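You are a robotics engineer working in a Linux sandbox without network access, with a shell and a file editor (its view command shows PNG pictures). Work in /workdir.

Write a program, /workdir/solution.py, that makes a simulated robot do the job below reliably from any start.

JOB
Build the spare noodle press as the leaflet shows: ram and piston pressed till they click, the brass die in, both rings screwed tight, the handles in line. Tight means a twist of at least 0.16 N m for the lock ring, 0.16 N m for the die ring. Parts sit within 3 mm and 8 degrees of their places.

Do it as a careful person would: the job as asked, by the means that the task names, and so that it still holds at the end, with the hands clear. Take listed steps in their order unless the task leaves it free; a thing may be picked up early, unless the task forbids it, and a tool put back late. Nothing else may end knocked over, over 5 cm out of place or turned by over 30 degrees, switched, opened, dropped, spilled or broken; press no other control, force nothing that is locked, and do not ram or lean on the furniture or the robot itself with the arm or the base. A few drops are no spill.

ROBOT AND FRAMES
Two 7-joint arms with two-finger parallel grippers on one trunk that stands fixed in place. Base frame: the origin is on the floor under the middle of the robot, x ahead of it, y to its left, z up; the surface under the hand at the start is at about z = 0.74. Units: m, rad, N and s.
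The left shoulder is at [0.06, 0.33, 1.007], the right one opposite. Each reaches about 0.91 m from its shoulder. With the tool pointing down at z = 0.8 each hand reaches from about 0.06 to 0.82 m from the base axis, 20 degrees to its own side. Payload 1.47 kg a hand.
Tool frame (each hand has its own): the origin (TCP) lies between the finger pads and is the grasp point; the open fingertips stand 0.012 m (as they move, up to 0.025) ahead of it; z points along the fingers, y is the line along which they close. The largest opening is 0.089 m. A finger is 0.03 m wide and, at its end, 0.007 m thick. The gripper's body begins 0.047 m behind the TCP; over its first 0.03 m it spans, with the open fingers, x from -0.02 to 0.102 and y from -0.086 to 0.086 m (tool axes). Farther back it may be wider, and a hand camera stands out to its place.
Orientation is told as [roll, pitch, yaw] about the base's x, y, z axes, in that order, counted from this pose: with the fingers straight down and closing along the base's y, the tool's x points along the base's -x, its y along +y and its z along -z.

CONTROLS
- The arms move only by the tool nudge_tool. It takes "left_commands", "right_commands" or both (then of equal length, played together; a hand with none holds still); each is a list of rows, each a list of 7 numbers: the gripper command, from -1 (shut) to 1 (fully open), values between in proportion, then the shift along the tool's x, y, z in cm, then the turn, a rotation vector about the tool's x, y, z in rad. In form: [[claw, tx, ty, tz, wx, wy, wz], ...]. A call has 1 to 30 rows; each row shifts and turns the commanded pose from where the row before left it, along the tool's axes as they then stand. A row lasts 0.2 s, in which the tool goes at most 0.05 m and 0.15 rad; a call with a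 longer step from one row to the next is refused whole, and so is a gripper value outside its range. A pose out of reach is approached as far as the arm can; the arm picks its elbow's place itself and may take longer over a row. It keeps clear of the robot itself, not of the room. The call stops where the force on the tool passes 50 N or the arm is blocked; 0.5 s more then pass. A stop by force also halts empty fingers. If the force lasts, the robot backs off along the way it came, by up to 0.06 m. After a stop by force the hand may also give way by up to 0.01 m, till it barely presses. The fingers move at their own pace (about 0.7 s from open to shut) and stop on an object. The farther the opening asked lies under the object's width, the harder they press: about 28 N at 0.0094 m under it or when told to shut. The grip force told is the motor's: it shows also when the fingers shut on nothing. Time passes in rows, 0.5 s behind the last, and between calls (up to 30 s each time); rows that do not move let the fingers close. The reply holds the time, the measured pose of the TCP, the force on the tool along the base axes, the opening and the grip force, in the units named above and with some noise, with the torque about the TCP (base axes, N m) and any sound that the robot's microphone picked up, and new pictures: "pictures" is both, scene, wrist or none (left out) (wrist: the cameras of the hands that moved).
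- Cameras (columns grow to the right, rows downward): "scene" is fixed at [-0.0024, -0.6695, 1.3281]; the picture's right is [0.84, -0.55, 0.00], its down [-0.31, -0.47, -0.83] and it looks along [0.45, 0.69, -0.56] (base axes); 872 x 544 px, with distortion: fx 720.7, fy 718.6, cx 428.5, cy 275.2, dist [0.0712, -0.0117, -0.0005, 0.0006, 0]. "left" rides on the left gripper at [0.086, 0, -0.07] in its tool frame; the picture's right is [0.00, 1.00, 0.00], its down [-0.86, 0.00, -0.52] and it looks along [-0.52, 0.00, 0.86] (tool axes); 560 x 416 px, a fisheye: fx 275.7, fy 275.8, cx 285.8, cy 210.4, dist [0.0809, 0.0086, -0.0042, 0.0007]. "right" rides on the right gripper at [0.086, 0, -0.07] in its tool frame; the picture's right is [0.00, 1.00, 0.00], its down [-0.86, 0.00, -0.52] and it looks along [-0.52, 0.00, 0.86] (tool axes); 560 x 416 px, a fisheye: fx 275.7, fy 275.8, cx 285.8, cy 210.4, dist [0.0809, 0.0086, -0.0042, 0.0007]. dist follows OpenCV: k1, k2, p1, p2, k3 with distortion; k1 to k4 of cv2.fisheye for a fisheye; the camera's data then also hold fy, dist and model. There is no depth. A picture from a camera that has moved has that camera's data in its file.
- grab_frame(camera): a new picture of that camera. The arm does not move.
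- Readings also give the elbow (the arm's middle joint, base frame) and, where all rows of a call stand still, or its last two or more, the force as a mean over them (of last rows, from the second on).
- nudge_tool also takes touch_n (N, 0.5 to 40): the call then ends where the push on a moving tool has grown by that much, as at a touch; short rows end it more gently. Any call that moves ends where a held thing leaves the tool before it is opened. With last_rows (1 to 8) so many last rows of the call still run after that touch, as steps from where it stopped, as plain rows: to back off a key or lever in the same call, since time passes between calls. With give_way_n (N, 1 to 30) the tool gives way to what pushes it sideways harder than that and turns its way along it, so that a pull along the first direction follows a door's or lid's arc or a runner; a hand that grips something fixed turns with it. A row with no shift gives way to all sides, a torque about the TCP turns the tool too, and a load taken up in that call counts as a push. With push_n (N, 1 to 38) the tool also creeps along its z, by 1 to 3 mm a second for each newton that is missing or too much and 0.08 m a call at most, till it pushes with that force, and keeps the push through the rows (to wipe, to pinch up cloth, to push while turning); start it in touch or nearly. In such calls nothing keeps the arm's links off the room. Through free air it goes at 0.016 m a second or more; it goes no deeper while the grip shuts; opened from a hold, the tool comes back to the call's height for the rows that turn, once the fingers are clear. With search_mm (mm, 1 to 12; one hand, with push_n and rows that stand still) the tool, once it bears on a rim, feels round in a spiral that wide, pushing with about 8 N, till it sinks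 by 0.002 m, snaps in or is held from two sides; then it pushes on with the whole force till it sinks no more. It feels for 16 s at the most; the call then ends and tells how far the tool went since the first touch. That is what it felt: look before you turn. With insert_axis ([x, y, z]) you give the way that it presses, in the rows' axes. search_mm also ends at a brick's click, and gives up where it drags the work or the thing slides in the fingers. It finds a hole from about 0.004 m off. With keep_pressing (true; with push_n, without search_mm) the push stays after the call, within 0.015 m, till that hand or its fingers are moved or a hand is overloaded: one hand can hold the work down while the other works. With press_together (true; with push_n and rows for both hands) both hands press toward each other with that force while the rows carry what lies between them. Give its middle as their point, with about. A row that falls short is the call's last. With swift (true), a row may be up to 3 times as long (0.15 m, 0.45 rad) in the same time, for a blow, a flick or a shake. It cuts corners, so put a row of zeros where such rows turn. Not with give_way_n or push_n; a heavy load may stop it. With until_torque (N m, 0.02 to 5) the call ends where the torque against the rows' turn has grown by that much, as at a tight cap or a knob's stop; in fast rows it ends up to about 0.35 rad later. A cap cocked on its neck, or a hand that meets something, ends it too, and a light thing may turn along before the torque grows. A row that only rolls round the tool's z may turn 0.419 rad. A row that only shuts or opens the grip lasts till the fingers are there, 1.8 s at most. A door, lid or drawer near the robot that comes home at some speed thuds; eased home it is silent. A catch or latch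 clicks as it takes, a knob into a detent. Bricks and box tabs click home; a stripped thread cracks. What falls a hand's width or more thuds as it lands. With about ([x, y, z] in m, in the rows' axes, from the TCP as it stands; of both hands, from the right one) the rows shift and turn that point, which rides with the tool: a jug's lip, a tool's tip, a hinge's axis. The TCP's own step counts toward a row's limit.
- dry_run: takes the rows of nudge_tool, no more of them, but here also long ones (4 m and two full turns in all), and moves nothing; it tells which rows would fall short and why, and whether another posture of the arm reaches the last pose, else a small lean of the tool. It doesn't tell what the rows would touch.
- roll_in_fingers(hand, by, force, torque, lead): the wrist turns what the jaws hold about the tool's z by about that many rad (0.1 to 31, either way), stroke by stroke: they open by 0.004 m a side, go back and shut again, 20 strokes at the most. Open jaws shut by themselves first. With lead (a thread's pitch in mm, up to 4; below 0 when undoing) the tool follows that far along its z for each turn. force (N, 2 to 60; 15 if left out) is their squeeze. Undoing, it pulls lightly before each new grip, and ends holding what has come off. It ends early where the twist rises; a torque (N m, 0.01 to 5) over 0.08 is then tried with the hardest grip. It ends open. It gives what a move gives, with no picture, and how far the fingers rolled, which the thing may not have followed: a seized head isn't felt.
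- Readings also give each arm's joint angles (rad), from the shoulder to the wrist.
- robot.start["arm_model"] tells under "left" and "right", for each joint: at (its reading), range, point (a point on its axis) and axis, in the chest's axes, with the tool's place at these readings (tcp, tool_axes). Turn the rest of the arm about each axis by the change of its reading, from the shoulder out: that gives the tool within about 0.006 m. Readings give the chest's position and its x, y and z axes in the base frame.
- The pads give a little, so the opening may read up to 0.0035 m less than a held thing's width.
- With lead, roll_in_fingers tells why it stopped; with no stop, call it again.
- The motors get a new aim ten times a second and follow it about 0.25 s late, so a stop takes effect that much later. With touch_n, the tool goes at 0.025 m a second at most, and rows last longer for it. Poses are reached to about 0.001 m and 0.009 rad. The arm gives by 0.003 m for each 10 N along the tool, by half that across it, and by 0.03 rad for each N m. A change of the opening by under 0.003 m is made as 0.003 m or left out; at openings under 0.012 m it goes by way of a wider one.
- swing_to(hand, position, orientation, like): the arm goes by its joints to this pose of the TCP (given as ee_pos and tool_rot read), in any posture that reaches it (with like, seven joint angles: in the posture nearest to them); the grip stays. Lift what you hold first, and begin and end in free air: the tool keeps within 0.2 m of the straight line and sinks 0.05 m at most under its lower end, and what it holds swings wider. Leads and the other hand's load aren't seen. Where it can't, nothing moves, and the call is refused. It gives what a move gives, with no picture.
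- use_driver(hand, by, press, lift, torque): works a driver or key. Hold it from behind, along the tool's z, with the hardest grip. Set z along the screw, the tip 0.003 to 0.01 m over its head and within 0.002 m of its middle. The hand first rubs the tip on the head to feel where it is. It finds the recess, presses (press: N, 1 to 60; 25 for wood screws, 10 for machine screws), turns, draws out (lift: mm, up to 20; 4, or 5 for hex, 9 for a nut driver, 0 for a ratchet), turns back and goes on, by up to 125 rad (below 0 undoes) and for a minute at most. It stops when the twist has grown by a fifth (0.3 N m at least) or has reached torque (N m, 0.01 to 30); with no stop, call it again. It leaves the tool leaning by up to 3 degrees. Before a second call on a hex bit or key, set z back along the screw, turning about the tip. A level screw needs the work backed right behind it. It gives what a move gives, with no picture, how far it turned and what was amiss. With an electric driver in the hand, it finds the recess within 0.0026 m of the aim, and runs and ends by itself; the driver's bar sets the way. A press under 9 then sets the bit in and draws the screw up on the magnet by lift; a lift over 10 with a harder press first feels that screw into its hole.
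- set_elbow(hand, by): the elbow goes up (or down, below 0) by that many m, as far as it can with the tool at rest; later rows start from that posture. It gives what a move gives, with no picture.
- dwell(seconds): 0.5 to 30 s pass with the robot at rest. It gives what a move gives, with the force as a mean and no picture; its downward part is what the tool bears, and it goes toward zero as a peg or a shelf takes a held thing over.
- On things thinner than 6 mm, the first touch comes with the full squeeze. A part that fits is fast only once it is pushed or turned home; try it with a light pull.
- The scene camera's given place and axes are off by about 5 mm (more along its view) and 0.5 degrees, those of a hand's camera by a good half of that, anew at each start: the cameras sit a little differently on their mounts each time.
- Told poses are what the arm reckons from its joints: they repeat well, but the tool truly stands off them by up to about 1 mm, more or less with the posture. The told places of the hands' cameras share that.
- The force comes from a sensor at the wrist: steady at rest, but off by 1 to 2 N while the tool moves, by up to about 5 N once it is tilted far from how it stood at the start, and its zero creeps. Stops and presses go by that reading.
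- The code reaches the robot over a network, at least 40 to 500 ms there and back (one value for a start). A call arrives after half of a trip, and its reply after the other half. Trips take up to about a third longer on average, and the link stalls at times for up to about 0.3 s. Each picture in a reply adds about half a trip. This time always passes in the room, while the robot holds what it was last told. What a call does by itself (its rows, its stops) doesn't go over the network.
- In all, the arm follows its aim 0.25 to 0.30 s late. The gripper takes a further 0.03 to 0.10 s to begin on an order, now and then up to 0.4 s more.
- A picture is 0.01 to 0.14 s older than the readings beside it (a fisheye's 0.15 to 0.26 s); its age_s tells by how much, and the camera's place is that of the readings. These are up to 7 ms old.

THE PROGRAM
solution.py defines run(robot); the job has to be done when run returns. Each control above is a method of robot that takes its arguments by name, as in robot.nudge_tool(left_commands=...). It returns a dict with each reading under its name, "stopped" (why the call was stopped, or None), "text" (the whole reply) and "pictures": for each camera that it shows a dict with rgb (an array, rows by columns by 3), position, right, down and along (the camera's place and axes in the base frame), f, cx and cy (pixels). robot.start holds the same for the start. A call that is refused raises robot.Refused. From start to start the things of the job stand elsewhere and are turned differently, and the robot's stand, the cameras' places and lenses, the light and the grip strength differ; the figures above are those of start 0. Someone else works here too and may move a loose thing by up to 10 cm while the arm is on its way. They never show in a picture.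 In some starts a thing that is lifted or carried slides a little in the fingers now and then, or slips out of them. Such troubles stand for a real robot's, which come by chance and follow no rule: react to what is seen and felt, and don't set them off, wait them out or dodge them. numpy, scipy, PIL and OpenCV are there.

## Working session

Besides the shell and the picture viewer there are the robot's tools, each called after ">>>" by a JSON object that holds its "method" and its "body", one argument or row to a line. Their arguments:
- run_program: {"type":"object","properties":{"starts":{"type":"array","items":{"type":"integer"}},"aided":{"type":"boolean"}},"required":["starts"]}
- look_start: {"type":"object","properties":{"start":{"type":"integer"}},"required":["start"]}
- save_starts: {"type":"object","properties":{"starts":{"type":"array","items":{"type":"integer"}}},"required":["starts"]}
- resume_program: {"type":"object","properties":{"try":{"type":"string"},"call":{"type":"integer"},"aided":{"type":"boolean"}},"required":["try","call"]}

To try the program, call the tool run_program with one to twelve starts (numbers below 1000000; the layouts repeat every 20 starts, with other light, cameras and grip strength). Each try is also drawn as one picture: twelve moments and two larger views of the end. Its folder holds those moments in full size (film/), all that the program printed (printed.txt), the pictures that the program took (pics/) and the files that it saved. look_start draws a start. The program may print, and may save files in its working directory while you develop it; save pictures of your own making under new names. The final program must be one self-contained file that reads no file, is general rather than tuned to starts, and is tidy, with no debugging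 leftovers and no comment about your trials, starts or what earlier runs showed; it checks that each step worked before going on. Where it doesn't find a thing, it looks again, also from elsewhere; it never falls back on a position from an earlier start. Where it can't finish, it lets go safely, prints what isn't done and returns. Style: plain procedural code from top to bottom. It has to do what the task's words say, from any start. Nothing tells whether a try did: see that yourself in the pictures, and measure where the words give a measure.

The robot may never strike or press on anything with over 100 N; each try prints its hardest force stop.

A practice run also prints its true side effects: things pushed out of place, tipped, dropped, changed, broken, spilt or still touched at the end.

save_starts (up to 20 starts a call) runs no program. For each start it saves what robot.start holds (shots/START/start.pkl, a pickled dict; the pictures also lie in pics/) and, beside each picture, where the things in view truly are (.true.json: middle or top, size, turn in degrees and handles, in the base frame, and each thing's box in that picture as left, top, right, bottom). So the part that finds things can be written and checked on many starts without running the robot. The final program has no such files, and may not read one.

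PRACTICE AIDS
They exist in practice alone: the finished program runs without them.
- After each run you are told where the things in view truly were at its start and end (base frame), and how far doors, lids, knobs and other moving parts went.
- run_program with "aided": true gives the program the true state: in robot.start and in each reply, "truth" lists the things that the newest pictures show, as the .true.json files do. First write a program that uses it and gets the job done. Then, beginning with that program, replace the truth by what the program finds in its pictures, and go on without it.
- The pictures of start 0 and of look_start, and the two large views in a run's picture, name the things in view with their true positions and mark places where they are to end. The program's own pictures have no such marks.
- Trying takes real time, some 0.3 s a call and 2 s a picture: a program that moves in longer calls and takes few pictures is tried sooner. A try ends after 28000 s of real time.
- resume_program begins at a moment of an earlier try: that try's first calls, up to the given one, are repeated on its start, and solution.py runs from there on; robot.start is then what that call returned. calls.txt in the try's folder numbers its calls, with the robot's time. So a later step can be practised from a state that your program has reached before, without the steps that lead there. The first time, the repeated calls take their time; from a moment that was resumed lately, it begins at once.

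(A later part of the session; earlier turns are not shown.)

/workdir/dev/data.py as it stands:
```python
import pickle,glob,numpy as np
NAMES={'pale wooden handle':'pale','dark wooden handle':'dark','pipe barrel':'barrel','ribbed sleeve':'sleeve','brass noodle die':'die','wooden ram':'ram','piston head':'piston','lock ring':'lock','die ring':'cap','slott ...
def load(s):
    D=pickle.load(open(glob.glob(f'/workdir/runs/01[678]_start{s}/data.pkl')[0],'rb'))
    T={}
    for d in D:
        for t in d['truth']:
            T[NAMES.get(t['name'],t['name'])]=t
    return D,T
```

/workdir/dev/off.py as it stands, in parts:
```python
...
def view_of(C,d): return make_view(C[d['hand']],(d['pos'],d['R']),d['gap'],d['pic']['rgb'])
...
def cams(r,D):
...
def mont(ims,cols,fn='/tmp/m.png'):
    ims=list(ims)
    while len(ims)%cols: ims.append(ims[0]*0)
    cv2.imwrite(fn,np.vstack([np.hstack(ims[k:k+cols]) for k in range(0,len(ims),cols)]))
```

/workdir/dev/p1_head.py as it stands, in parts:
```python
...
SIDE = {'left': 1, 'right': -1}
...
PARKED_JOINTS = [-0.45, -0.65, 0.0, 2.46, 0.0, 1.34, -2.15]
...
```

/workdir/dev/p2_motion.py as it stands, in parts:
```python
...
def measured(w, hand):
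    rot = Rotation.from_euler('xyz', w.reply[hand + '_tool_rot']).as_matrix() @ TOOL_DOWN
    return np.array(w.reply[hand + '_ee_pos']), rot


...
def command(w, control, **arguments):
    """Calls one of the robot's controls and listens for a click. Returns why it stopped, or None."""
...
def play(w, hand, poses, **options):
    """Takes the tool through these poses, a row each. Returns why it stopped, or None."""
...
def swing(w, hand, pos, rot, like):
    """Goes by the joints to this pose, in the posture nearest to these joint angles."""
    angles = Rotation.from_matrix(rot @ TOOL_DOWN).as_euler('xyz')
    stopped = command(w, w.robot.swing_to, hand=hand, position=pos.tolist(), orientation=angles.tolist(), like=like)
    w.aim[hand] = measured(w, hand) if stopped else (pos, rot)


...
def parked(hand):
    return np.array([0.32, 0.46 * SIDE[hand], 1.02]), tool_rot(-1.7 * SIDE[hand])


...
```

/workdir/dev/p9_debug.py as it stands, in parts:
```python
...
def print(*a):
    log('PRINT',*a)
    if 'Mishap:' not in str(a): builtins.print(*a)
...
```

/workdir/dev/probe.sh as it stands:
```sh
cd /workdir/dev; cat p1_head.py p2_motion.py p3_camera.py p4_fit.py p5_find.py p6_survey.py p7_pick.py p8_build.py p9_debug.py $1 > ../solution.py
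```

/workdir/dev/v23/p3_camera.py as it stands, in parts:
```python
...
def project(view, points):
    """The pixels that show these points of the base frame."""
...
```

```bash
cd /workdir/runs; grep -B6 -A3 "STOP" 029_start91/log.txt | cut -c1-420; echo; grep -B4 -A6 "refused" 029_start81/log.txt | cut -c1-520; echo; grep -B12 -A10 "rim piston" 029_start89/log.txt | cut -c1-240; echo; grep -B12 "rim cap" 029_start86/log.txt 028_start74/log.txt -h | cut -c1-200
```

```text
  track dark edges 0.58 moved [0.592 0.8   0.   ] err (array([-0.9,  0.7,  0. ]), 0)
look 41 pick_up dark left t 257.8 cpu 13
  track dark edges 0.48 moved [-0.354 -0.022  0.   ] err (array([-0.8,  0.4,  0. ]), 0)
look 42 pick_up dark left t 260.4 cpu 13
  held dark err (array([-1.1,  0.6, -0. ]), 0)
   gripped t 260.4 l [0.358, 0.0082, 0.7648] F [-0.3, 0.2, 0.6] T [-0.04, -0.05, 0.01] gap 0.066 27.7 q [ 2.8 -0.7 -2.   2.3 -0.9  0.8 -0.1]  
   STOP left hand out of reach, approached as far as the arm can: row 8 (row 8: joint 1 at its end (1 is at the shoulder); short t 264.8 l [0.5644, -0.0548, 0.9254] F [-0.8, 0.5, -1.4] T [-0.1, -0.11, 0.01] gap 0.066 27.7 q [ 3.1 -1.2 -1.6  1.2 -1.2  1.6 -1.4]  left hand out of reach, approached as far as the arm can: row 8 (row 8: joint 1 at its end (1 is at the shoulder); short by 0.013 m and 0.07 rad)
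PRINT Mishap: the left hand did not get on its way: left hand out of reach, approached as far as the arm can: row 8 (row 8: joint 1 at its end (1 is at the shoulder); short by 0.013 m and 0.07 rad)
TROUBLE the left hand did not get on its way: left hand out of reach, approached as far as the arm can: row  264.8 ([0.563, -0.055, 0.909], 0)
   set down t 275.6 l [0.3695, 0.27, 0.7643] F [-0.4, 0.8, 0.1] T [-0.11, -0.06, 0.01] gap 0.066 28.4 q [ 1.6 -0.7 -1.6  2.7 -1.1  0.8  1.6] stopped in row 12 (left hand): the force on the tool changed by as muc 

  press yaw 0.2
   lower lock foot 0.0860 t 404.4 r [0.3215, 0.0407, 0.8521] F [-0.3, -0.7, 0.4] T [0.08, -0.03, -0.01] gap 0.0484 24.7 q [ 0.4  0.1  0.5  2.3 -0.1  0.8  0.2] stopped in row 13 (right hand): the force on the tool changed by as mu 
look 63 add_part lock right t 407.6 cpu 23
  seated lock edges 0.63 colour 0.85 off 0.4
TROUBLE refused {'hand': 'left', 'position': [0.28206368042660224, 0.18571809554371219, 0.8534276496897968], 'orientation': [2.220446049250313e-16, -0.43999999999999995, -1.3048919103876406], 'like': [-0.105, -0.883, 0.559, 3.067, 1.072, 0.935, 1.45]} it found no way there; nothing moved
   holding t 427.1 l [0.293, 0.147, 0.7723] F [0.3, 0.0, 0.7] T [0.02, 0.02, -0.01] gap 0.03 24.3 q [ 0.2 -0.2  0.5  2.9  1.6  0.3  1. ]  
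look 64 screw lock right t 433.0 cpu 23
  track barrel edges 0.65 moved [0.074 0.721 0.   ] err (array([ 0.5, -0.1,  0. ]), 0)
  press yaw -0.3
   rolled 19.897 t 503.4 r [0.3212, 0.04, 0.8451] F [-0.3, -0.2, -0.2] T [0.02, -0.04, -0.02] gap 0.0716 0.1 q [ 0.8  0.1  0.2  2.3 -0.   0.8  2.7]  fingers rolled: 19.897 | strokes: 7
   rolled 1.187 t 527.8 r [0.3209, 0.0401, 0.8455] F [-0.4, 0.0, -0.3] T [-0.01, -0.06, -0.02] gap 0.0724 0.0 q [ 0.6  0.1  0.3  2.3 -0.1  0.8  1.3] the twist at the wrist rose to the torque asked for fingers rolled: 1.187 | strokes: 3 | stopped: the twist at the wrist rose to the torque asked for

  track piston edges 0.55 moved [-0.344 -0.211  0.   ] err (array([-0.6, -0.2,  0. ]), 0)
look 32 pick_up piston left t 195.4 cpu 13
  held piston err (array([-0.5, -0.9,  0. ]), 0)
   gripped t 195.4 l [0.4605, 0.2906, 0.768] F [0.3, -0.1, -0.1] T [0.02, 0.04, 0.01] gap 0.0295 27.6 q [-0.   0.2  0.1  2.5 -0.   0.5  0.1]  
look 33 put_on piston left t 200.0 cpu 13
  load piston edges 0.67 side 0.1 [-0.959  0.016  0.755] [-0.002 -0.014  0.001] err (array([-0.9, -0.8,  0. ]), 0)
  track ram edges 0.45 moved [ 3.611 -0.91   0.   ] err (array([0.6, 0.1, 0. ]), 0)
  press yaw -0.2
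   lower piston foot 0.1051 t 203.1 l [0.4639, 0.102, 0.8731] F [0.3, -0.2, 0.2] T [0.07, 0.09, 0.0] gap 0.0295 28.1 q [ 0.2  0.1  0.3  2.2 -0.   0.8  0.5] stopped in row 5 (left hand): the force on the tool changed by as much 
   press foot 0.1004 t 205.4 l [0.4661, 0.1007, 0.8684] F [-5.4, 4.3, 20.6] T [0.18, 0.12, 0.04] gap 0.0293 27.7 q [ 0.2  0.1  0.3  2.2 -0.1  0.8  0.6]  
   press foot 0.0986 t 207.8 l [0.4666, 0.1009, 0.8666] F [-5.6, 3.8, 23.7] T [0.16, 0.16, 0.04] gap 0.0293 27.7 q [ 0.2  0.1  0.3  2.2 -0.1  0.8  0.6]  
   press foot 0.0939 t 210.1 l [0.4675, 0.1008, 0.8619] F [-5.0, 4.1, 25.1] T [0.11, 0.09, 0.02] gap 0.0293 27.8 q [ 0.2  0.1  0.3  2.2 -0.1  0.8  0.6]  
TROUBLE rim piston 0.0941
look 34 put_on piston left t 216.2 cpu 13
  load piston edges 0.30 side 1.4 [ 0.736 -0.166  0.925] [-0.007 -0.029  0.001] err (array([ 1.6, -0.5, -7.8]), 17)
PRINT Mishap: the piston is no longer well held
TROUBLE the piston is no longer well held 216.2 ([0.437, 0.102, 0.892], 17)
   set down t 222.8 l [0.4005, 0.2403, 0.7649] F [0.4, -0.1, 0.1] T [0.03, 0.03, 0.0] gap 0.0293 28.2 q [ 0.1  0.1  0.2  2.7 -0.   0.4  0.3] stopped in row 12 (left hand): the force on the tool changed by as muc 
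look 35 tour  right t 237.3 cpu 14
look 36 tour  right t 240.6 cpu 14
look 37 tour  right t 243.8 cpu 14
look 38 tour  right t 246.9 cpu 14
look 39 tour  left t 255.3 cpu 14

look 59 pick_up cap left t 489.1 cpu 14
  track cap edges 0.70 moved [-0.342 -0.23   0.   ] err (array([-1.1, -0.8,  0. ]), 0)
look 60 pick_up cap left t 491.6 cpu 14
  held cap err (array([-0.6, -0.4, -0. ]), 0)
   gripped t 491.6 l [0.6171, 0.0144, 0.7704] F [0.0, 0.3, 0.2] T [-0.07, 0.0, 0.0] gap 0.0476 21.9 q [ 0.2  0.9  0.4  1.4 -0.4  0.9  0.5]  
look 61 put_on cap left t 498.4 cpu 14
  load cap edges 0.67 side 0.3 [-1.013 -0.14   0.489] [ 0.003 -0.018  0.001] err (array([-0.5, -0.8, -0.1]), 0)
  track die edges 0.63 moved [-0.538 -0.021  0.   ] err (array([-0.4, -0.7,  0.5]), 0)
  press yaw -0.5
   lower cap foot 0.1293 t 501.2 l [0.5339, 0.0299, 0.8997] F [-0.3, 0.2, 0.2] T [-0.07, 0.03, 0.0] gap 0.0473 21.0 q [ 0.1  0.4  0.5  1.8 -0.2  1.   0.4] stopped in row 5 (left hand): the force on th
   lower cap foot 0.1292 t 502.4 l [0.5338, 0.03, 0.8996] F [-0.2, 0.4, 0.2] T [-0.08, 0.04, 0.0] gap 0.0473 21.3 q [ 0.1  0.4  0.5  1.8 -0.2  1.   0.4] stopped in row 2 (left hand): the force on the 
   lower cap foot 0.1290 t 503.6 l [0.534, 0.0298, 0.8994] F [-0.1, 0.1, 0.0] T [-0.04, 0.0, 0.0] gap 0.0473 21.4 q [ 0.1  0.4  0.5  1.8 -0.2  1.   0.4] stopped in row 3 (left hand): the force on the 
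TROUBLE rim cap 0.1290
look 62 put_on cap left t 508.1 cpu 14
  load cap edges 0.67 side 0.2 [-0.967 -0.188  0.44 ] [ 0.003 -0.035  0.002] err (array([-0.5, -1.2,  0.1]), 1)
  track die edges 0.62 moved [0.009 0.002 0.   ] err (array([-0.4, -0.7,  0.5]), 0)
  press yaw -0.3
   lower cap foot 0.1290 t 510.9 l [0.534, 0.0299, 0.8994] F [-0.4, 0.2, 0.3] T [-0.05, 0.04, 0.0] gap 0.0473 20.8 q [ 0.1  0.4  0.5  1.8 -0.2  1.   0.4] stopped in row 5 (left hand): the force on the
   lower cap foot 0.1292 t 512.1 l [0.5342, 0.03, 0.8996] F [-0.2, 0.4, 0.4] T [-0.09, 0.02, -0.01] gap 0.0473 20.8 q [ 0.1  0.4  0.5  1.8 -0.2  1.   0.4] stopped in row 2 (left hand): the force on th
   lower cap foot 0.1289 t 513.3 l [0.5343, 0.0299, 0.8993] F [-0.1, 0.2, 0.0] T [-0.05, -0.02, -0.01] gap 0.0473 20.9 q [ 0.1  0.4  0.5  1.8 -0.2  1.   0.4] stopped in row 3 (left hand): the force on
TROUBLE rim cap 0.1289
--
look 63 pick_up cap right t 543.6 cpu 19
  track cap edges 0.69 moved [-0.464  0.329  0.   ] err (array([ 0. , -0.5,  0. ]), 0)
look 64 pick_up cap right t 546.5 cpu 19
  held cap err (array([-2.3, -0. , -1. ]), 0)
   gripped t 546.5 r [0.4958, -0.0957, 0.7705] F [0.5, 0.0, -0.8] T [0.02, 0.07, 0.01] gap 0.0469 27.8 q [ 0.9  0.4 -0.4  2.1  0.3  0.6  1.1]  
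look 65 put_on cap right t 551.9 cpu 19
  load cap edges 0.70 side 0.2 [-0.339  0.16   0.05 ] [-0.003 -0.014 -0.   ] err (array([-1.8, -0.4, -1.5]), 0)
  track die edges 0.66 moved [0.306 0.121 0.   ] err (array([ 0.1, -0.5,  0.5]), 0)
  press yaw 0.2
   lower cap foot 0.1292 t 554.9 r [0.4043, -0.0597, 0.8997] F [0.6, 0.1, -0.5] T [0.02, 0.09, 0.01] gap 0.0469 27.5 q [ 1.  -0.  -0.4  2.3 -0.   0.9  1.4] stopped in row 5 (right hand): the force on 
   lower cap foot 0.1290 t 556.2 r [0.4047, -0.0591, 0.8995] F [0.3, -0.3, -0.2] T [0.04, 0.08, 0.01] gap 0.0469 27.3 q [ 1.  -0.  -0.4  2.3 -0.   0.9  1.4] stopped in row 3 (right hand): the force on
   lower cap foot 0.1289 t 557.5 r [0.4045, -0.0591, 0.8994] F [0.3, -0.1, 0.2] T [0.05, 0.08, 0.0] gap 0.0469 27.7 q [ 1.  -0.  -0.4  2.3 -0.   0.9  1.4] stopped in row 3 (right hand): the force on t
TROUBLE rim cap 0.1289
look 66 put_on cap right t 563.2 cpu 19
  load cap edges 0.70 side 0.2 [-0.57   0.089  0.165] [-0.004 -0.018 -0.001] err (array([-1.7, -0.4, -0.6]), 0)
  track die edges 0.66 moved [ 0.048 -0.558  0.   ] err (array([-0.1, -0.1,  0.5]), 0)
  press yaw 0.2
   lower cap foot 0.1300 t 566.1 r [0.4052, -0.0613, 0.9005] F [0.3, 0.3, -0.1] T [-0.04, 0.04, 0.01] gap 0.0469 27.6 q [ 1.  -0.  -0.3  2.3 -0.   0.9  1.4] stopped in row 5 (right hand): the force on
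   lower cap foot 0.1300 t 567.3 r [0.4052, -0.061, 0.9005] F [0.8, 0.1, -0.2] T [0.01, 0.14, 0.02] gap 0.0469 27.7 q [ 1.  -0.  -0.3  2.3 -0.   0.9  1.4] stopped in row 2 (right hand): the force on t
   lower cap foot 0.1299 t 568.5 r [0.4054, -0.0609, 0.9004] F [0.5, 0.2, -0.4] T [0.01, 0.08, 0.01] gap 0.0469 28.0 q [ 1.  -0.  -0.3  2.3 -0.   0.9  1.4] stopped in row 3 (right hand): the force on 
TROUBLE rim cap 0.1299
```

```bash
cd /workdir/dev; cat off.py; cat vw.py; cat t11.py; grep -nE "^ *(7[0-9][0-9]) " ../runs/029_start88/calls.txt | cut -c1-120 | sed -n '25,50p'; head -3 ../runs/029_start88/calls.txt | cut -c1-200
```

```text
import pickle,glob,os,time
for f in ('p1_head','p2_motion','p3_camera','p4_fit','p5_find'):
    if os.path.exists(f'/workdir/dev/{f}.py'): exec(compile(open(f'/workdir/dev/{f}.py').read(),f,'exec'))
from data import NAMES
np.set_printoptions(precision=2,suppress=True,linewidth=200)
def tpose(n,t):
    c=np.array(t['centre']); R=spin(UP*np.radians(t['yaw']))
    if 60<t['tilt']<120: R=R@spin([np.pi/2,0,0])
    if t['tilt']>=120: R=R@spin([np.pi,0,0])
    return c-R[:,2]*PARTS[n]['height']/2,R
def mid(n,p): return p[0]+p[1][:,2]*PARTS[n]['height']/2
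def cam_of(d):
    p=d['pic']; A=np.array([p['right'],p['down'],p['along']]).T
    return SimpleNamespace(lens={k:v for k,v in p.items() if k!='rgb'},offset=d['R'].T@(p['position']-d['pos']),axes=Rotation.from_matrix(d['R'].T@A).as_matrix(),tint=np.zeros(3,np.float32))
def view_of(C,d): return make_view(C[d['hand']],(d['pos'],d['R']),d['gap'],d['pic']['rgb'])
def loadrun(r):
    D=pickle.load(open(glob.glob(f'/workdir/runs/{r}/data.pkl')[0],'rb'))
    for d in D:
        if isinstance(d.get('truth'),list): d['truth']={NAMES.get(t['name'],t['name']):t for t in d['truth']}
    return D
def cams(r,D):
    fn='/tmp/cal_'+r.replace('*','x').replace('?','x')+'.pkl'
    if os.path.exists(fn): return pickle.load(open(fn,'rb'))
    C={}
    for h in SIDE:
        L=[d for d in D if d['hand']==h]; C[h]=cam_of(L[0])
        if len(D)==24: L=L[:8]
        else:
            L=[d for d in L if d['pos'][2]>0.84 and d['tag'].split()[0] in('survey','find','after')][:12]
            L.sort(key=lambda d:-apart(d['pos'],[.45,0]))
        o=C[h].offset; ok=calibrate(C[h],[view_of(C,d) for d in L]); print(r,h,ok,len(L),1000*(C[h].offset-o),C[h].tint)
    pickle.dump(C,open(fn,'wb')); return C
def overlay(d,v,items,z=3,size=140,others={}):
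    im=(255*(d['pic']['rgb'][:,:,::-1]/255.)**0.7).astype(np.uint8).copy(); im[v.clear==0]//=2
    c=project(v,mid(*items[0][:2])[None])[0]; x0,y0=c-size/2
    M=np.array([[z,0,-z*x0],[0,z,-z*y0]]); im=cv2.warpAffine(im,M,(int(size*z),)*2,flags=cv2.INTER_CUBIC)
    for n,p,col in items:
        P,_=visible_edges(v,n,p,others)
        if len(P):
            for u in project(v,P): cv2.circle(im,tuple(((u-[x0,y0])*z).round().astype(int).tolist()),1,col,-1)
    cv2.putText(im,d['tag'],(4,14),0,.5,(0,255,255),1)
    return im
def mont(ims,cols,fn='/tmp/m.png'):
    ims=list(ims)
    while len(ims)%cols: ims.append(ims[0]*0)
    cv2.imwrite(fn,np.vstack([np.hstack(ims[k:k+cols]) for k in range(0,len(ims),cols)]))
import sys,pickle,cv2,numpy as np,glob
# vw.py cols run:idx ...
cols=int(sys.argv[1]); ims=[]
for a in sys.argv[2:]:
    r,ix=a.split(':'); D=pickle.load(open(glob.glob(f'/workdir/runs/{r}/data.pkl')[0],'rb'))
    for i in ix.split(','):
        ds=[D[int(i)]] if i.lstrip('-').isdigit() else [d for d in D if d['tag']==i.replace('_',' ')]
        for d in ds:
            im=(255*(d['pic']['rgb'][:,:,::-1]/255.)**0.75).astype(np.uint8).copy(); cv2.putText(im,f"{r} {d['tag']} {d['hand']}",(5,14),0,0.5,(0,255,255),1); ims.append(im)
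while len(ims)%cols: ims.append(ims[0]*0)
im=np.vstack([np.hstack(ims[k:k+cols]) for k in range(0,len(ims),cols)])
if cols>3: im=cv2.resize(im,None,fx=3/cols,fy=3/cols,interpolation=cv2.INTER_AREA)
cv2.imwrite('/tmp/m.png',im)
from off import *
def unhidden(view, points, bodies):
    origin = eye(view)[0]
    shown = sample(view.clear, project(view, points)) == 1
    sight = (origin - points) / np.linalg.norm(origin - points, axis=1, keepdims=True)
    rays = points[:, None] + sight[:, None] * np.arange(0.002, 0.12, 0.002)[:, None]
    for name, (pos, rot) in bodies.items():
        shown &= ~solid(name, (rays - pos) @ rot).any(axis=1)
    return shown
def colour_shown(view,name,pose,others):
    pts=np.vstack([circle((r+b)/2,z,13) for lo,hi,r,b in SHAPES[name] for z in np.linspace(lo,hi,5)[1:-1]])
    pts=pose[0]+pts@pose[1].T
    pts=pts[unhidden(view,pts,{k:v for k,v in others.items() if k!=name})]
    return sample(likeness(view,name),project(view,pts)).mean() if len(pts) else 0
order=list(PARTS); res={}
for r in sorted(glob.glob('/workdir/runs/02[23]_start*')):
    D=pickle.load(open(r+'/data.pkl','rb')); C=pickle.load(open(r+'/cams.pkl','rb'))
    for d in D:
        t=d['tag'].split()
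        if (t[0]=='put_on' and d['load'] is None) or (t[0]=='screw' and d['pos'][2]<0.95 and d['parts']['lock'][0][2]<0.822 and t[1]=='lock'):
            v=view_of(C,d); n=t[1]; P=dict(d['parts']); c,R=P['pale']
            for kind,m in (('pos',n),('neg',order[order.index(n)+1] if n!='cap' else None)):
                if m is None or (t[0]=='screw' and kind=='pos'): continue
                O={k:p for k,p in P.items() if k!=m}
                g=(at_height(c,TABLE+PARTS[m]['home']),R)
                p,e=fit([v],m,g,on_table(m,g,0.003),O)
                res.setdefault((m,kind),[]).append((e,colour_shown(v,m,p,O),1000*apart(p[0],c)))
            if n=='cap':
                O={k:p for k,p in P.items()}
                dk,e1=fit([v],'dark',P['dark'],on_table('dark',P['dark'],0.003),O); O['dark']=dk
                g=(at_height(dk[0],TABLE),dk[1]); pl,e2=fit([v],'pale',g,[[0,0,0,0,0,0.08]],O)
                print('line',round(e1,2),round(e2,2),round(np.degrees(turn_between(dk[1],pl[1])[2]),1),d['truth']['pale']['yaw']-d['truth']['dark']['yaw'] if 'pale' in d['truth'] else '')
for m in order[1:]:
    for kind in('pos','neg'):
        a=np.array(res.get((m,kind),[[0,0,0]])); print(m,kind,len(a),'edges',a[:,0].min().round(2),a[:,0].max().round(2),'colour',a[:,1].min().round(2),a[:,1].max().round(2),'off',a[:,2].min().round(1),a[:,2].max().round(1))
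724:724 1465.4 s nudge_tool
725:725 1466.8 s nudge_tool
726:726 1468.0 s nudge_tool
727:727 1469.1 s nudge_tool
728:728 1470.5 s nudge_tool
729:729 1474.2 s nudge_tool
730:730 1475.3 s swing_to
731:731 1480.8 s nudge_tool
732:732 1481.8 s nudge_tool
733:733 1483.0 s nudge_tool
734:734 1484.7 s nudge_tool
735:735 1488.3 s nudge_tool
736:736 1489.4 s nudge_tool
737:737 1490.4 s nudge_tool
738:738 1491.5 s nudge_tool
739:739 1492.6 s nudge_tool
740:740 1493.6 s nudge_tool
741:741 1494.6 s nudge_tool
742:742 1495.6 s nudge_tool
743:743 1496.6 s nudge_tool
744:744 1497.6 s nudge_tool
745:745 1498.7 s nudge_tool
746:746 1499.8 s nudge_tool
747:747 1500.8 s nudge_tool
748:748 1501.8 s nudge_tool
749:749 1502.8 s nudge_tool
1 1.1 s nudge_tool
2 2.4 s nudge_tool
3 5.8 s nudge_tool
```

```bash
cd /workdir/runs; grep -oE "^ +[a-z ]+[0-9. ]* t [0-9.]+ [lr] \[[^]]*\]|q \[[^]]*\]" 029_start91/log.txt | paste - - | head -24; python - <<'EOF'
import pickle
s=pickle.load(open([__import__('glob').glob('/workdir/shots/*/start.pkl')][0][0],'rb'))
for h in('left','right'):
    print(h,[j['range'] for j in s['arm_model'][h]['joints']] if 'joints' in s['arm_model'][h] else s['arm_model'][h])
EOF
cat 02[89]*/log.txt | grep -oE "q \[[^]]*\]" | tr -d 'q[]' | python -c "
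import sys,numpy as np
a=np.array([[float(x) for x in l.replace('-',' -').split()] for l in sys.stdin if len(l.replace('-',' -').split())==7]); print(len(a)); print(np.percentile(a,[0,1,10,50,90,99,100],axis=0).round(1))"
```

```text
   gripped t 100.0 r [0.5575, -0.2251, 0.7654]	q [ 0.6  0.5 -0.4  2.1  0.3  0.6  0.1]
   set down t 107.2 r [0.5392, 0.0003, 0.765]	q [ 0.8  0.7 -0.2  1.8  0.2  0.8 -0.1]
   gripped t 133.0 l [0.6046, 0.1571, 0.7676]	q [ 0.9  0.7 -0.7  1.8  0.6  0.8 -0.6]
   across t 140.6 l [0.4197, 0.02, 0.9992]	q [ 1.9 -1.4 -1.5  2.6  0.7  0.2  1.1]
   taken t 151.4 r [0.4187, -0.0004, 1.0707]	q [ 1.1  0.  -0.4  1.7  0.   1.4 -2.4]
   down again t 157.3 l [0.3998, 0.2408, 1.0198]	q [ 1.2 -0.6 -0.8  2.3 -0.4  1.4  1.3]
   lower ram foot 0.0071 t 169.6 r [0.5387, 0.0015, 0.8486]	q [ 1.1  0.6 -0.5  1.7  0.3  1.  -2.2]
   press foot 0.0054 t 171.9 r [0.5406, 0.0023, 0.8469]	q [ 1.   0.6 -0.5  1.7  0.3  0.9 -2.2]
   gripped t 193.7 l [0.4563, 0.2987, 0.7678]	q [ 1.8 -0.8 -1.8  2.4 -1.1  0.9  0.9]
   lower piston foot 0.1063 t 202.0 l [0.5417, 0.0021, 0.8741]	q [ 2.9 -0.9 -1.9  1.6 -0.9  1.3  1.1]
   press foot 0.0977 t 204.2 l [0.5425, 0.0012, 0.8655]	q [ 2.9 -0.9 -1.9  1.6 -0.9  1.2  1.1]
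   gripped t 226.6 r [0.3645, -0.2531, 0.8416]	q [ 0.2 -0.3 -0.   2.8  0.   0.7  0.3]
   lower barrel foot 0.0198 t 239.5 r [0.5415, 0.0017, 0.8614]	q [ 0.4  0.5  0.2  1.7 -0.1  1.   0.7]
   gripped t 260.4 l [0.358, 0.0082, 0.7648]	q [ 2.8 -0.7 -2.   2.3 -0.9  0.8 -0.1]
q [ 3.1 -1.2 -1.6  1.2 -1.2  1.6 -1.4]	   set down t 275.6 l [0.3695, 0.27, 0.7643]
q [ 1.6 -0.7 -1.6  2.7 -1.1  0.8  1.6]	   gripped t 336.4 l [0.3698, 0.2709, 0.7651]
q [ 1.6 -0.4 -1.6  2.7 -0.9  0.6  1.4]	   lower dark foot 0.0518 t 348.0 l [0.5416, 0.0024, 0.8195]
q [ 3.  -0.8 -2.2  1.7 -0.8  1.1  1.6]	   gripped t 370.5 r [0.4523, 0.0113, 0.7828]
q [ 0.6  0.4  0.1  2.  -0.1  0.7 -1.6]	   lower sleeve foot 0.0420 t 383.3 r [0.5412, 0.0021, 0.8248]
q [ 0.5  0.5  0.1  1.7 -0.1  0.9 -1.7]	   gripped t 396.5 r [0.4931, -0.1173, 0.7658]
q [ 0.4  0.4  0.1  2.2 -0.   0.6 -1.3]	   lower lock foot 0.0860 t 405.9 r [0.5419, 0.0022, 0.8518]
q [ 0.5  0.5  0.1  1.7 -0.1  0.9 -1.2]	   holding t 419.2 r [0.4478, -0.0596, 0.772]
q [ 0.7  0.3 -0.2  2.6 -0.5 -0.2 -2.7]	   rolled 20.001 t 496.1 l [0.5436, 0.0014, 0.8438]
q [ 2.8 -1.2 -1.7  1.6 -1.2  1.4 -2.2]	   rolled 0.192 t 517.1 l [0.5437, 0.0009, 0.8452]
left {'at': [0.70215, -0.19251, -0.2255, 2.05443, -0.04503, 1.27479, -2.64819], 'range': [[-3.05433, 3.05433], [-2.02458, 2.05949], [-3.05433, 3.05433], [-0.05236, 3.15905], [-3.05433, 3.05433], [-1.65806, 3.10669], [-3.05433, 3.05433]], 'point': [[0.06, 0.33, 0.0], [0.06, 0.33, 0.0], [0.0172, 0.3662, 0.2876], [0.0631, 0.3427, 0.2974], [0.3731, 0.1798, 0.2717], [0.3731, 0.1798, 0.2717], [0.4401, 0.1438, 0.1747]], 'axis': [[0.0, 0.0, -1.0], [0.6459, 0.7635, 0.0], [0.1461, -0.1236, -0.9815], [0.462, 0.8858, -0.0428], [-0.8424, 0.4534, 0.2912], [0.4741, 0.8805, 0.0003], [-0.0006, 0.0, 1.0]], 'slides': [False, False,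 False, False, False, False, False], 'tcp': [0.4402, 0.1438, 0.0249], 'tool_axes': [[-1.0, 0.0005, -0.0006], [0.0005, 1.0, 0.0], [0.0006, 0.0, -1.0]]}
right {'at': [1.44461, -0.39671, -0.86446, 2.06577, -0.30718, 1.34949, -2.45236], 'range': [[-3.05433, 3.05433], [-2.02458, 2.05949], [-3.05433, 3.05433], [-0.05236, 3.15905], [-3.05433, 3.05433], [-1.65806, 3.10669], [-3.05433, 3.05433]], 'point': [[0.06, -0.33, 0.0], [0.06, -0.33, 0.0], [0.0458, -0.4423, 0.2703], [0.0893, -0.4161, 0.2834], [0.3747, -0.2115, 0.2811], [0.3747, -0.2115, 0.2811], [0.4336, -0.1631, 0.1842]], 'axis': [[0.0, 0.0, 1.0], [-0.992, 0.1259, 0.0], [-0.0486, -0.3833, 0.9224], [-0.5555, 0.7778, 0.2939], [0.7536, 0.6203, -0.2175], [-0.6358, 0.7719, -0.0014], [0.0024, 0.0002, -1.0]], 'slides': [False, False, False, False, False, False, False], 'tcp': [0.4339, -0.1631, 0.0344], 'tool_axes': [[-1.0, 0.0002, -0.0024], [0.0002, 1.0, 0.0002], [0.0024, 0.0002, -1.0]]}
627
[[-2.2 -2.  -2.3  0.9 -2.2 -0.3 -3.1]
 [-1.5 -1.2 -2.1  0.9 -1.4  0.1 -2.5]
 [-0.1 -0.7 -1.5  1.7 -0.8  0.4 -2. ]
 [ 0.6  0.2  0.   2.1  0.   0.9  0.3]
 [ 1.9  0.6  0.6  2.6  0.7  1.3  1.2]
 [ 3.1  1.1  2.   3.   1.7  1.9  2.3]
 [ 3.1  1.5  2.4  3.1  1.8  2.2  2.7]]
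```

```bash
cd /workdir/dev; cat > pr1.py <<'EOF'

def run(robot):
    P=builtins.print
    w = SimpleNamespace(robot=robot, reply=robot.start, aim={}, claw={}, cameras={}, parts={}, built={}, load=None, clicked=False, scenery=np.zeros((0, 4)), room=None, blocked=[])
    for hand in SIDE: w.aim[hand], w.claw[hand] = measured(w, hand), -1.0 if w.reply[hand+'_finger_gap']<0.04 else 1.0
    def st(h,t): P(t,h,w.reply['time'],measured(w,h)[0],np.round(w.reply[h+'_joint angles'],2),w.reply[h+'_elbow'],w.reply.get('stopped'))
    h='right'
    st(h,'start')
    P(command(w,robot.set_elbow,hand=h,by=0.4)); st(h,'elbow'); P(w.reply['text'][-300:])
    P(command(w,robot.set_elbow,hand=h,by=0.4)); st(h,'elbow')
    swing(w,h,*parked(h),PARKED_JOINTS); st(h,'swing')
    P(command(w,robot.set_elbow,hand=h,by=-0.2)); st(h,'elbow down')
    swing(w,h,*parked(h),PARKED_JOINTS); st(h,'swing')
    P(command(w,robot.set_elbow,hand=h,by=-0.3)); st(h,'elbow down')
    P(command(w,robot.set_elbow,hand=h,by=0.4)); st(h,'elbow up')
EOF
sh probe.sh pr1.py
```

```text
(no output)
```

>>> {"method": "resume_program", "body": {
  "try": "029_start88",
  "call": 742
}}

```text
start 88: the program ran to its end; ended at 1513 s after 7 calls; force stops 0; side effects: none; picture: runs/030_start88/film.png
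truly, at the start (base frame, m): pale wooden handle middle [0.46, -0.066, 0.749], turned 84.0 degrees; pipe barrel middle [0.553, -0.332, 0.792], turned 44.0 degrees; dark wooden handle middle [0.3, -0.027, 0.749], turned 95.0 degrees; ribbed sleeve middle [0.384, -0.322, 0.759], turned 122.0 degrees; brass noodle die middle [0.464, -0.38, 0.747], turned 125.0 degrees; wooden ram middle [0.564, -0.156, 0.754], turned 30.0 degrees; piston head middle [0.496, 0.164, 0.748], turned 69.0 degrees; lock ring middle [0.297, -0.26, 0.748], turned -47.0 degrees; die ring middle [0.408, 0.137, 0.751], turned 166.0 degrees; leaflet middle [0.734, -0.11, 0.873], turned -93.0 degrees; slotted ribbon die middle [0.34, -0.47, 0.747], turned -60.0 degrees
truly, at the end (base frame, m): pale wooden handle middle [0.46, -0.067, 0.749], turned 84.0 degrees; pipe barrel middle [0.46, -0.068, 0.81], turned 141.0 degrees; dark wooden handle middle [0.46, -0.068, 0.773], turned 84.0 degrees; ribbed sleeve middle [0.46, -0.068, 0.801], turned 114.0 degrees; brass noodle die middle [0.46, -0.067, 0.864], turned 26.0 degrees; wooden ram middle [0.46, -0.067, 0.796], turned -73.0 degrees; piston head middle [0.46, -0.067, 0.846], turned 68.0 degrees; lock ring middle [0.46, -0.068, 0.828], turned 37.0 degrees; die ring middle [0.46, -0.068, 0.869], turned 162.0 degrees; slotted ribbon die middle [0.34, -0.47, 0.747], turned -60.0 degrees; pink mesh rack middle [0.335, -0.665, 0.75], turned -90.0 degrees; pink mesh rack middle [0.535, -0.735, 0.75], turned -70.0 degrees
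truly, parts that move: door turns from 0 (shut) to 100 (open) degrees: 0 at the start, 0 to 0 on the way, 0 at the end
start right 1495.6 [ 0.57  -0.022  1.112] [ 3.06 -0.85 -1.65  0.96 -0.97  1.89 -1.94] [0.286, -0.296, 1.1981] None
right hand out of reach, approached as far as the arm can: row 1
elbow right 1496.7 [ 0.57  -0.022  1.112] [ 3.06 -0.85 -1.65  0.96 -0.97  1.89 -1.94] [0.286, -0.296, 1.1981] None
right_grasp_force: 0.1
right_joint angles: [3.06, -0.848, -1.649, 0.955, -0.969, 1.89, -1.937]
right_elbow: [0.286, -0.296, 1.1981]
right hand out of reach, approached as far as the arm can: row 1
chest position: [-0.0, -0.0001, 1.0069]
chest axes: [[1.0, 0.0, 0.0], [0.0, 1.0, 0.0], [0.0, 0.0, 1.0]]
right hand out of reach, approached as far as the arm can: row 1
elbow right 1497.8 [ 0.57  -0.022  1.112] [ 3.06 -0.85 -1.65  0.96 -0.97  1.89 -1.94] [0.286, -0.296, 1.1981] None
swing right 1502.8 [ 0.32 -0.46  1.02] [-0.45 -0.65 -0.01  2.46 -0.01  1.34 -2.15] [-0.0629, -0.2709, 1.272] None
None
elbow down right 1505.3 [ 0.321 -0.46   1.02 ] [ 1.2  -1.49 -0.78  2.34 -0.9   2.05 -1.09] [-0.009, -0.6129, 1.0671] None
swing right 1508.1 [ 0.32 -0.46  1.02] [-0.45 -0.65 -0.01  2.46 -0.01  1.34 -2.15] [-0.062, -0.271, 1.272] None
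right hand out of reach, approached as far as the arm can: row 1
elbow down right 1510.7 [ 0.32  -0.46   1.019] [ 1.39 -1.66 -0.71  2.31 -0.97  2.24 -0.96] [0.0413, -0.6269, 1.02] None
right hand out of reach, approached as far as the arm can: row 1
elbow up right 1513.0 [ 0.32 -0.46  1.02] [-0.08 -0.69 -0.29  2.46 -0.19  1.36 -1.96] [-0.0879, -0.334, 1.265] None
```

```bash
cd /workdir/runs; grep -hE "lower (ram|piston)|press foot" 02[89]*/log.txt | sed -E 's/ t [0-9.]+//; s/ T \[[^]]*\]//; s/q \[[^]]*\]//; s/stopped in row.*//' | awk '{printf "%s%s", ($1=="lower"?"\n":" ||"), $0}' | sed -E 's/ +/ /g; s/press foot//g; s/lower //; s/gap [0-9.]+//g' | cut -c1-250 | grep piston
```

```text
 piston foot 0.1060 r [0.5055, -0.0032, 0.8739] F [-0.7, -0.5, 0.7]  27.7 ||  0.0965 r [0.5072, -0.0027, 0.8644] F [-4.6, -3.6, 17.6]  27.6 heard: snap
 piston foot 0.1053 l [0.4014, -0.0589, 0.8735] F [-0.9, 0.6, 0.6]  28.2 ||  0.0978 l [0.4028, -0.0607, 0.866] F [-4.5, 4.5, 19.3]  27.3 heard: snap
 piston foot 0.1057 l [0.3818, -0.1403, 0.8736] F [0.0, -0.1, -0.4]  28.1 ||  0.0958 l [0.3829, -0.1406, 0.8637] F [-5.0, 2.0, 17.1]  27.5 heard: snap
 piston foot 0.1059 r [0.3981, -0.0391, 0.874] F [0.4, -0.9, 2.0]  28.0 ||  0.0980 r [0.3988, -0.0386, 0.8661] F [-4.2, -5.5, 20.2]  28.1 heard: snap
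 piston foot 0.1053 l [0.4018, -0.1411, 0.8731] F [-0.3, 0.3, 0.6]  24.7 ||  0.0964 l [0.4034, -0.1429, 0.8642] F [-3.7, 6.0, 18.1]  25.4 heard: snap
 piston foot 0.1057 l [0.4997, -0.019, 0.8737] F [-0.6, 0.0, 0.9]  28.1 ||  0.0969 l [0.5014, -0.0198, 0.8649] F [-4.3, 3.7, 17.6]  27.8 heard: snap
 piston foot 0.1050 l [0.4984, 0.0004, 0.8751] F [0.4, -0.1, 0.7]  27.9 ||  0.0969 l [0.4992, -0.0001, 0.8669] F [-4.8, 4.1, 18.4]  27.8 heard: snap
 piston foot 0.1051 l [0.4467, 0.0157, 0.8731] F [-0.5, 0.1, 0.3]  24.3 ||  0.0945 l [0.4476, 0.0153, 0.8625] F [-3.3, 6.3, 16.5]  24.1 heard: snap
 piston foot 0.1055 l [0.4808, -0.0546, 0.8734] F [-0.4, -0.3, -0.3]  26.6 ||  0.0950 l [0.4822, -0.0553, 0.8629] F [-4.8, 5.1, 17.4]  27.0 heard: snap
 piston foot 0.1058 l [0.4108, -0.0874, 0.8734] F [0.1, 0.6, 0.4]  27.6 ||  0.0980 l [0.4114, -0.0882, 0.8656] F [-5.3, 6.4, 19.9]  28.1 heard: snap
 piston foot 0.1059 r [0.5214, -0.0018, 0.8742] F [0.7, -0.4, 0.1]  27.7 ||  0.0972 r [0.5222, -0.0013, 0.8655] F [-6.2, -5.2, 19.6]  28.3 heard: snap
 piston foot 0.1054 l [0.3557, -0.0565, 0.8732] F [-0.2, 0.0, 0.4]  23.8 ||  0.0974 l [0.356, -0.0569, 0.8652] F [-5.0, 5.5, 19.2]  24.0 heard: snap
 piston foot 0.1051 l [0.32, 0.0409, 0.8736] F [0.6, 0.0, 1.6]  25.0 ||  0.0977 l [0.3206, 0.0403, 0.8662] F [-4.9, 6.4, 21.2]  25.1 heard: snap
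 piston foot 0.1064 l [0.4621, 0.0836, 0.8741] F [-0.2, 0.2, 0.1]  27.6 ||  0.0952 l [0.4631, 0.0832, 0.8629] F [-6.1, 3.8, 16.9]  27.3 heard: snap
 piston foot 0.1054 l [0.531, 0.0301, 0.8735] F [0.0, 0.2, 0.5]  21.9 ||  0.0956 l [0.5316, 0.03, 0.8637] F [-3.9, 5.4, 17.1]  21.9 heard: snap
 piston foot 0.1054 l [0.3505, -0.1583, 0.8736] F [-0.1, 0.6, 1.5]  26.8 ||  0.0979 l [0.351, -0.1602, 0.8661] F [-4.2, 6.5, 19.4]  27.4 heard: snap
 piston foot 0.1052 l [0.4602, -0.0671, 0.873] F [-0.8, 0.1, 0.8]  28.2 ||  0.0974 l [0.4633, -0.0685, 0.8652] F [-3.9, 5.8, 17.9]  27.7 heard: snap
 piston foot 0.1051 l [0.4639, 0.102, 0.8731] F [0.3, -0.2, 0.2]  28.1 ||  0.1004 l [0.4661, 0.1007, 0.8684] F [-5.4, 4.3, 20.6]  27.7 ||  0.0986 l [0.4666, 0.1009, 0.8666] F [-5.6, 3.8, 23.7]  27.7 ||  0.0939 l [0.4675, 0.1008, 0.8619] F [-5.0, 4.1,
 piston foot 0.1056 l [0.4573, 0.1051, 0.8736] F [0.2, -0.1, 0.9]  27.8 ||  0.0958 l [0.459, 0.1042, 0.8638] F [-5.3, 3.4, 17.9]  27.9 heard: snap
 piston foot 0.1063 l [0.5417, 0.0021, 0.8741] F [-0.3, 0.9, 0.3]  27.4 ||  0.0977 l [0.5425, 0.0012, 0.8655] F [-4.3, 4.9, 19.4]  27.3 heard: snap
 piston foot 0.1048 r [0.4812, 0.0005, 0.8732] F [0.2, -0.2, 0.7]  28.2 ||  0.0975 r [0.4841, 0.0015, 0.8659] F [-4.6, -4.2, 20.1]  27.9 heard: snap
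```

```bash
cd /workdir/dev; grep -E " (19[5-9]|20[0-9]|21[0-6])\.[0-9] s" ../runs/029_start89/calls.txt; cat > pr1.py <<'EOF'

def run(robot):
    P=builtins.print
    w = SimpleNamespace(robot=robot, reply=robot.start, aim={}, claw={}, cameras={}, parts={}, built={}, load=None, clicked=False, scenery=np.zeros((0, 4)), room=None, blocked=[])
    for hand in SIDE: w.aim[hand], w.claw[hand] = measured(w, hand), -1.0 if w.reply[hand+'_finger_gap']<0.04 else 1.0
    def st(h,t): P(t,h,w.reply['time'],np.round(1000*measured(w,h)[0],1),w.reply[h+'_tool_rot'],w.reply[h+'_contact_force'],w.reply[h+'_torque'],w.clicked,w.reply.get('stopped'))
    h='left'
    st(h,'start')
    for f in (20,24):
        if not w.clicked:
            P(play(w,h,[w.aim[h]]*8,push_n=f,give_way_n=2)); st(h,'give')
EOF
sh probe.sh pr1.py
```

```text
103 195.4 s nudge_tool
104 196.9 s nudge_tool
105 199.1 s nudge_tool
106 200.0 s nudge_tool
107 201.3 s nudge_tool
108 203.1 s nudge_tool
109 205.4 s nudge_tool
110 207.8 s nudge_tool
111 210.1 s nudge_tool
112 211.2 s nudge_tool
113 213.0 s nudge_tool
114 214.3 s nudge_tool
115 215.3 s swing_to
116 216.2 s nudge_tool
```

>>> {"method": "resume_program", "body": {
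  "try": "029_start89",
  "call": 108
}}

```text
start 89: the program ran to its end; ended at 208 s after 2 calls; force stops 0; side effects: np piston is still touched; picture: runs/031_start89/film.png
truly, at the start (base frame, m): pale wooden handle middle [0.542, -0.238, 0.749], turned 86.0 degrees; pipe barrel middle [0.337, -0.144, 0.792], turned 148.0 degrees; dark wooden handle middle [0.287, 0.133, 0.749], turned 78.0 degrees; ribbed sleeve middle [0.427, -0.398, 0.759], turned 138.0 degrees; brass noodle die middle [0.306, -0.278, 0.747], turned 10.0 degrees; wooden ram middle [0.443, -0.007, 0.754], turned -137.0 degrees; piston head middle [0.461, 0.291, 0.748], turned 83.0 degrees; lock ring middle [0.44, -0.272, 0.748], turned -163.0 degrees; die ring middle [0.56, -0.011, 0.751], turned -129.0 degrees; slotted ribbon die middle [0.34, -0.37, 0.747], turned -60.0 degrees; leaflet middle [0.766, -0.074, 0.873], turned -88.0 degrees; pink mesh rack middle [0.535, -0.635, 0.75], turned -70.0 degrees; pink mesh rack middle [0.335, -0.565, 0.75], turned -90.0 degrees
truly, at the end (base frame, m): pale wooden handle middle [0.464, 0.101, 0.749], turned 15.0 degrees; pipe barrel middle [0.337, -0.144, 0.792], turned 148.0 degrees; dark wooden handle middle [0.287, 0.133, 0.749], turned 78.0 degrees; ribbed sleeve middle [0.427, -0.398, 0.759], turned 138.0 degrees; brass noodle die middle [0.306, -0.278, 0.747], turned 10.0 degrees; wooden ram middle [0.464, 0.101, 0.796], turned -51.0 degrees; piston head middle [0.466, 0.101, 0.85], turned 79.0 degrees; lock ring middle [0.44, -0.272, 0.748], turned -163.0 degrees; die ring middle [0.56, -0.011, 0.751], turned -129.0 degrees; slotted ribbon die middle [0.34, -0.37, 0.747], turned -60.0 degrees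; pink mesh rack middle [0.335, -0.565, 0.75], turned -90.0 degrees; leaflet middle [0.766, -0.074, 0.873], turned -88.0 degrees; pink mesh rack middle [0.535, -0.635, 0.75], turned -70.0 degrees; bamboo spacer middle [0.28, -0.75, 0.757], turned -90.0 degrees
start left 203.1 [463.8 101.7 873.2] [-0.002, 0.005, 3.131] [0.3, -0.2, 0.2] [0.07, 0.09, 0.0] False stopped in row 5 (left hand): the force on the tool changed by as much as was asked; the commanded pose now lies on the row's line, as far along as the tool got
None
give left 205.4 [465.3 101.2 868.9] [0.005, 0.021, 3.131] [-0.8, 0.4, 18.5] [0.09, 0.04, 0.0] False None
None
give left 207.8 [465.6 101.5 867. ] [0.005, 0.026, 3.131] [-0.6, 1.0, 23.0] [0.07, 0.1, 0.0] False None
```

```bash
cd /workdir/dev; sed -i 's/push_n=f,give_way_n=2)); st(h,.give.)/push_n=f,search_mm=3)); st(h,"search"); P(w.reply["text"].split("right_elbow")[-1][-500:])/' pr1.py; sh probe.sh pr1.py; tail -3 pr1.py
```

```text
    for f in (20,24):
        if not w.clicked:
            P(play(w,h,[w.aim[h]]*8,push_n=f,search_mm=3)); st(h,"search"); P(w.reply["text"].split("right_elbow")[-1][-500:])
```

>>> {"method": "resume_program", "body": {
  "try": "029_start89",
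  "call": 108
}}

```text
start 89: the program ran to its end; ended at 207 s after 1 calls; force stops 0; side effects: np piston is still touched; picture: runs/032_start89/film.png
truly, at the start (base frame, m): pale wooden handle middle [0.542, -0.238, 0.749], turned 86.0 degrees; pipe barrel middle [0.337, -0.144, 0.792], turned 148.0 degrees; dark wooden handle middle [0.287, 0.133, 0.749], turned 78.0 degrees; ribbed sleeve middle [0.427, -0.398, 0.759], turned 138.0 degrees; brass noodle die middle [0.306, -0.278, 0.747], turned 10.0 degrees; wooden ram middle [0.443, -0.007, 0.754], turned -137.0 degrees; piston head middle [0.461, 0.291, 0.748], turned 83.0 degrees; lock ring middle [0.44, -0.272, 0.748], turned -163.0 degrees; die ring middle [0.56, -0.011, 0.751], turned -129.0 degrees; slotted ribbon die middle [0.34, -0.37, 0.747], turned -60.0 degrees; leaflet middle [0.766, -0.074, 0.873], turned -88.0 degrees; pink mesh rack middle [0.535, -0.635, 0.75], turned -70.0 degrees; pink mesh rack middle [0.335, -0.565, 0.75], turned -90.0 degrees
truly, at the end (base frame, m): pale wooden handle middle [0.464, 0.102, 0.749], turned 15.0 degrees; pipe barrel middle [0.337, -0.144, 0.792], turned 148.0 degrees; dark wooden handle middle [0.287, 0.133, 0.749], turned 78.0 degrees; ribbed sleeve middle [0.427, -0.398, 0.759], turned 138.0 degrees; brass noodle die middle [0.306, -0.278, 0.747], turned 10.0 degrees; wooden ram middle [0.464, 0.102, 0.796], turned -51.0 degrees; piston head middle [0.464, 0.102, 0.846], turned 80.0 degrees; lock ring middle [0.44, -0.272, 0.748], turned -163.0 degrees; die ring middle [0.56, -0.011, 0.751], turned -129.0 degrees; slotted ribbon die middle [0.34, -0.37, 0.747], turned -60.0 degrees; pink mesh rack middle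 [0.335, -0.565, 0.75], turned -90.0 degrees; leaflet middle [0.766, -0.074, 0.873], turned -88.0 degrees; pink mesh rack middle [0.535, -0.635, 0.75], turned -70.0 degrees; bamboo spacer middle [0.28, -0.75, 0.757], turned -90.0 degrees
start left 203.1 [463.8 101.7 873.2] [-0.002, 0.005, 3.131] [0.3, -0.2, 0.2] [0.07, 0.09, 0.0] False stopped in row 5 (left hand): the force on the tool changed by as much as was asked; the commanded pose now lies on the row's line, as far along as the tool got
stopped in row 8 (left hand): it sank and bears again, or is held from two sides; the commanded pose is now the measured one
search left 207.0 [463.3 101.7 864.6] [0.0, 0.014, 3.131] [-0.2, 0.3, 0.6] [0.05, 0.06, 0.0] True stopped in row 8 (left hand): it sank and bears again, or is held from two sides; the commanded pose is now the measured one
: [-0.0131, -0.1921, 1.2611]
left joints allow a turn about the tool's z of: [3.665, -2.443]
the left tool went since the first touch: [-0.001, 0.0003, -0.0082]
chest position: [0.0001, -0.0002, 1.0069]
chest axes: [[1.0, 0.0, 0.0], [0.0, 1.0, 0.0], [0.0, 0.0, 1.0]]
heard: snap
stopped in row 8 (left hand): it sank and bears again, or is held from two sides; the commanded pose is now the measured one
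```

```bash
cd /workdir/dev; cat > t13.py <<'EOF'
from off import *
def crop(d,v,c,size=80,z=4):
    im=(255*(d['pic']['rgb'][:,:,::-1]/255.)**0.6).astype(np.uint8).copy()
    c=project(v,np.array([c],float))[0]; x0,y0=c-size/2
    return cv2.warpAffine(im,np.array([[z,0,-z*x0],[0,z,-z*y0]]),(int(size*z),)*2,flags=cv2.INTER_CUBIC)
ims=[]
for r,n,ix in (('029_start88','die',(104,105,216,217,218)),('029_start86','die',None),('029_start86','piston',None),('029_start89','piston',None)):
    D=pickle.load(open(f'/workdir/runs/{r}/data.pkl','rb')); C=pickle.load(open(f'/workdir/runs/{r}/cams.pkl','rb'))
    L=[D[i] for i in ix] if ix else [d for d in D if d['tag']=='pick_up '+n][:3]
    for d in L: ims.append(crop(d,view_of(C,d),d['truth'][n]['centre'],size=110,z=2.5))
mont(ims,5)
EOF
python t13.py
```

```text
(no output)
```

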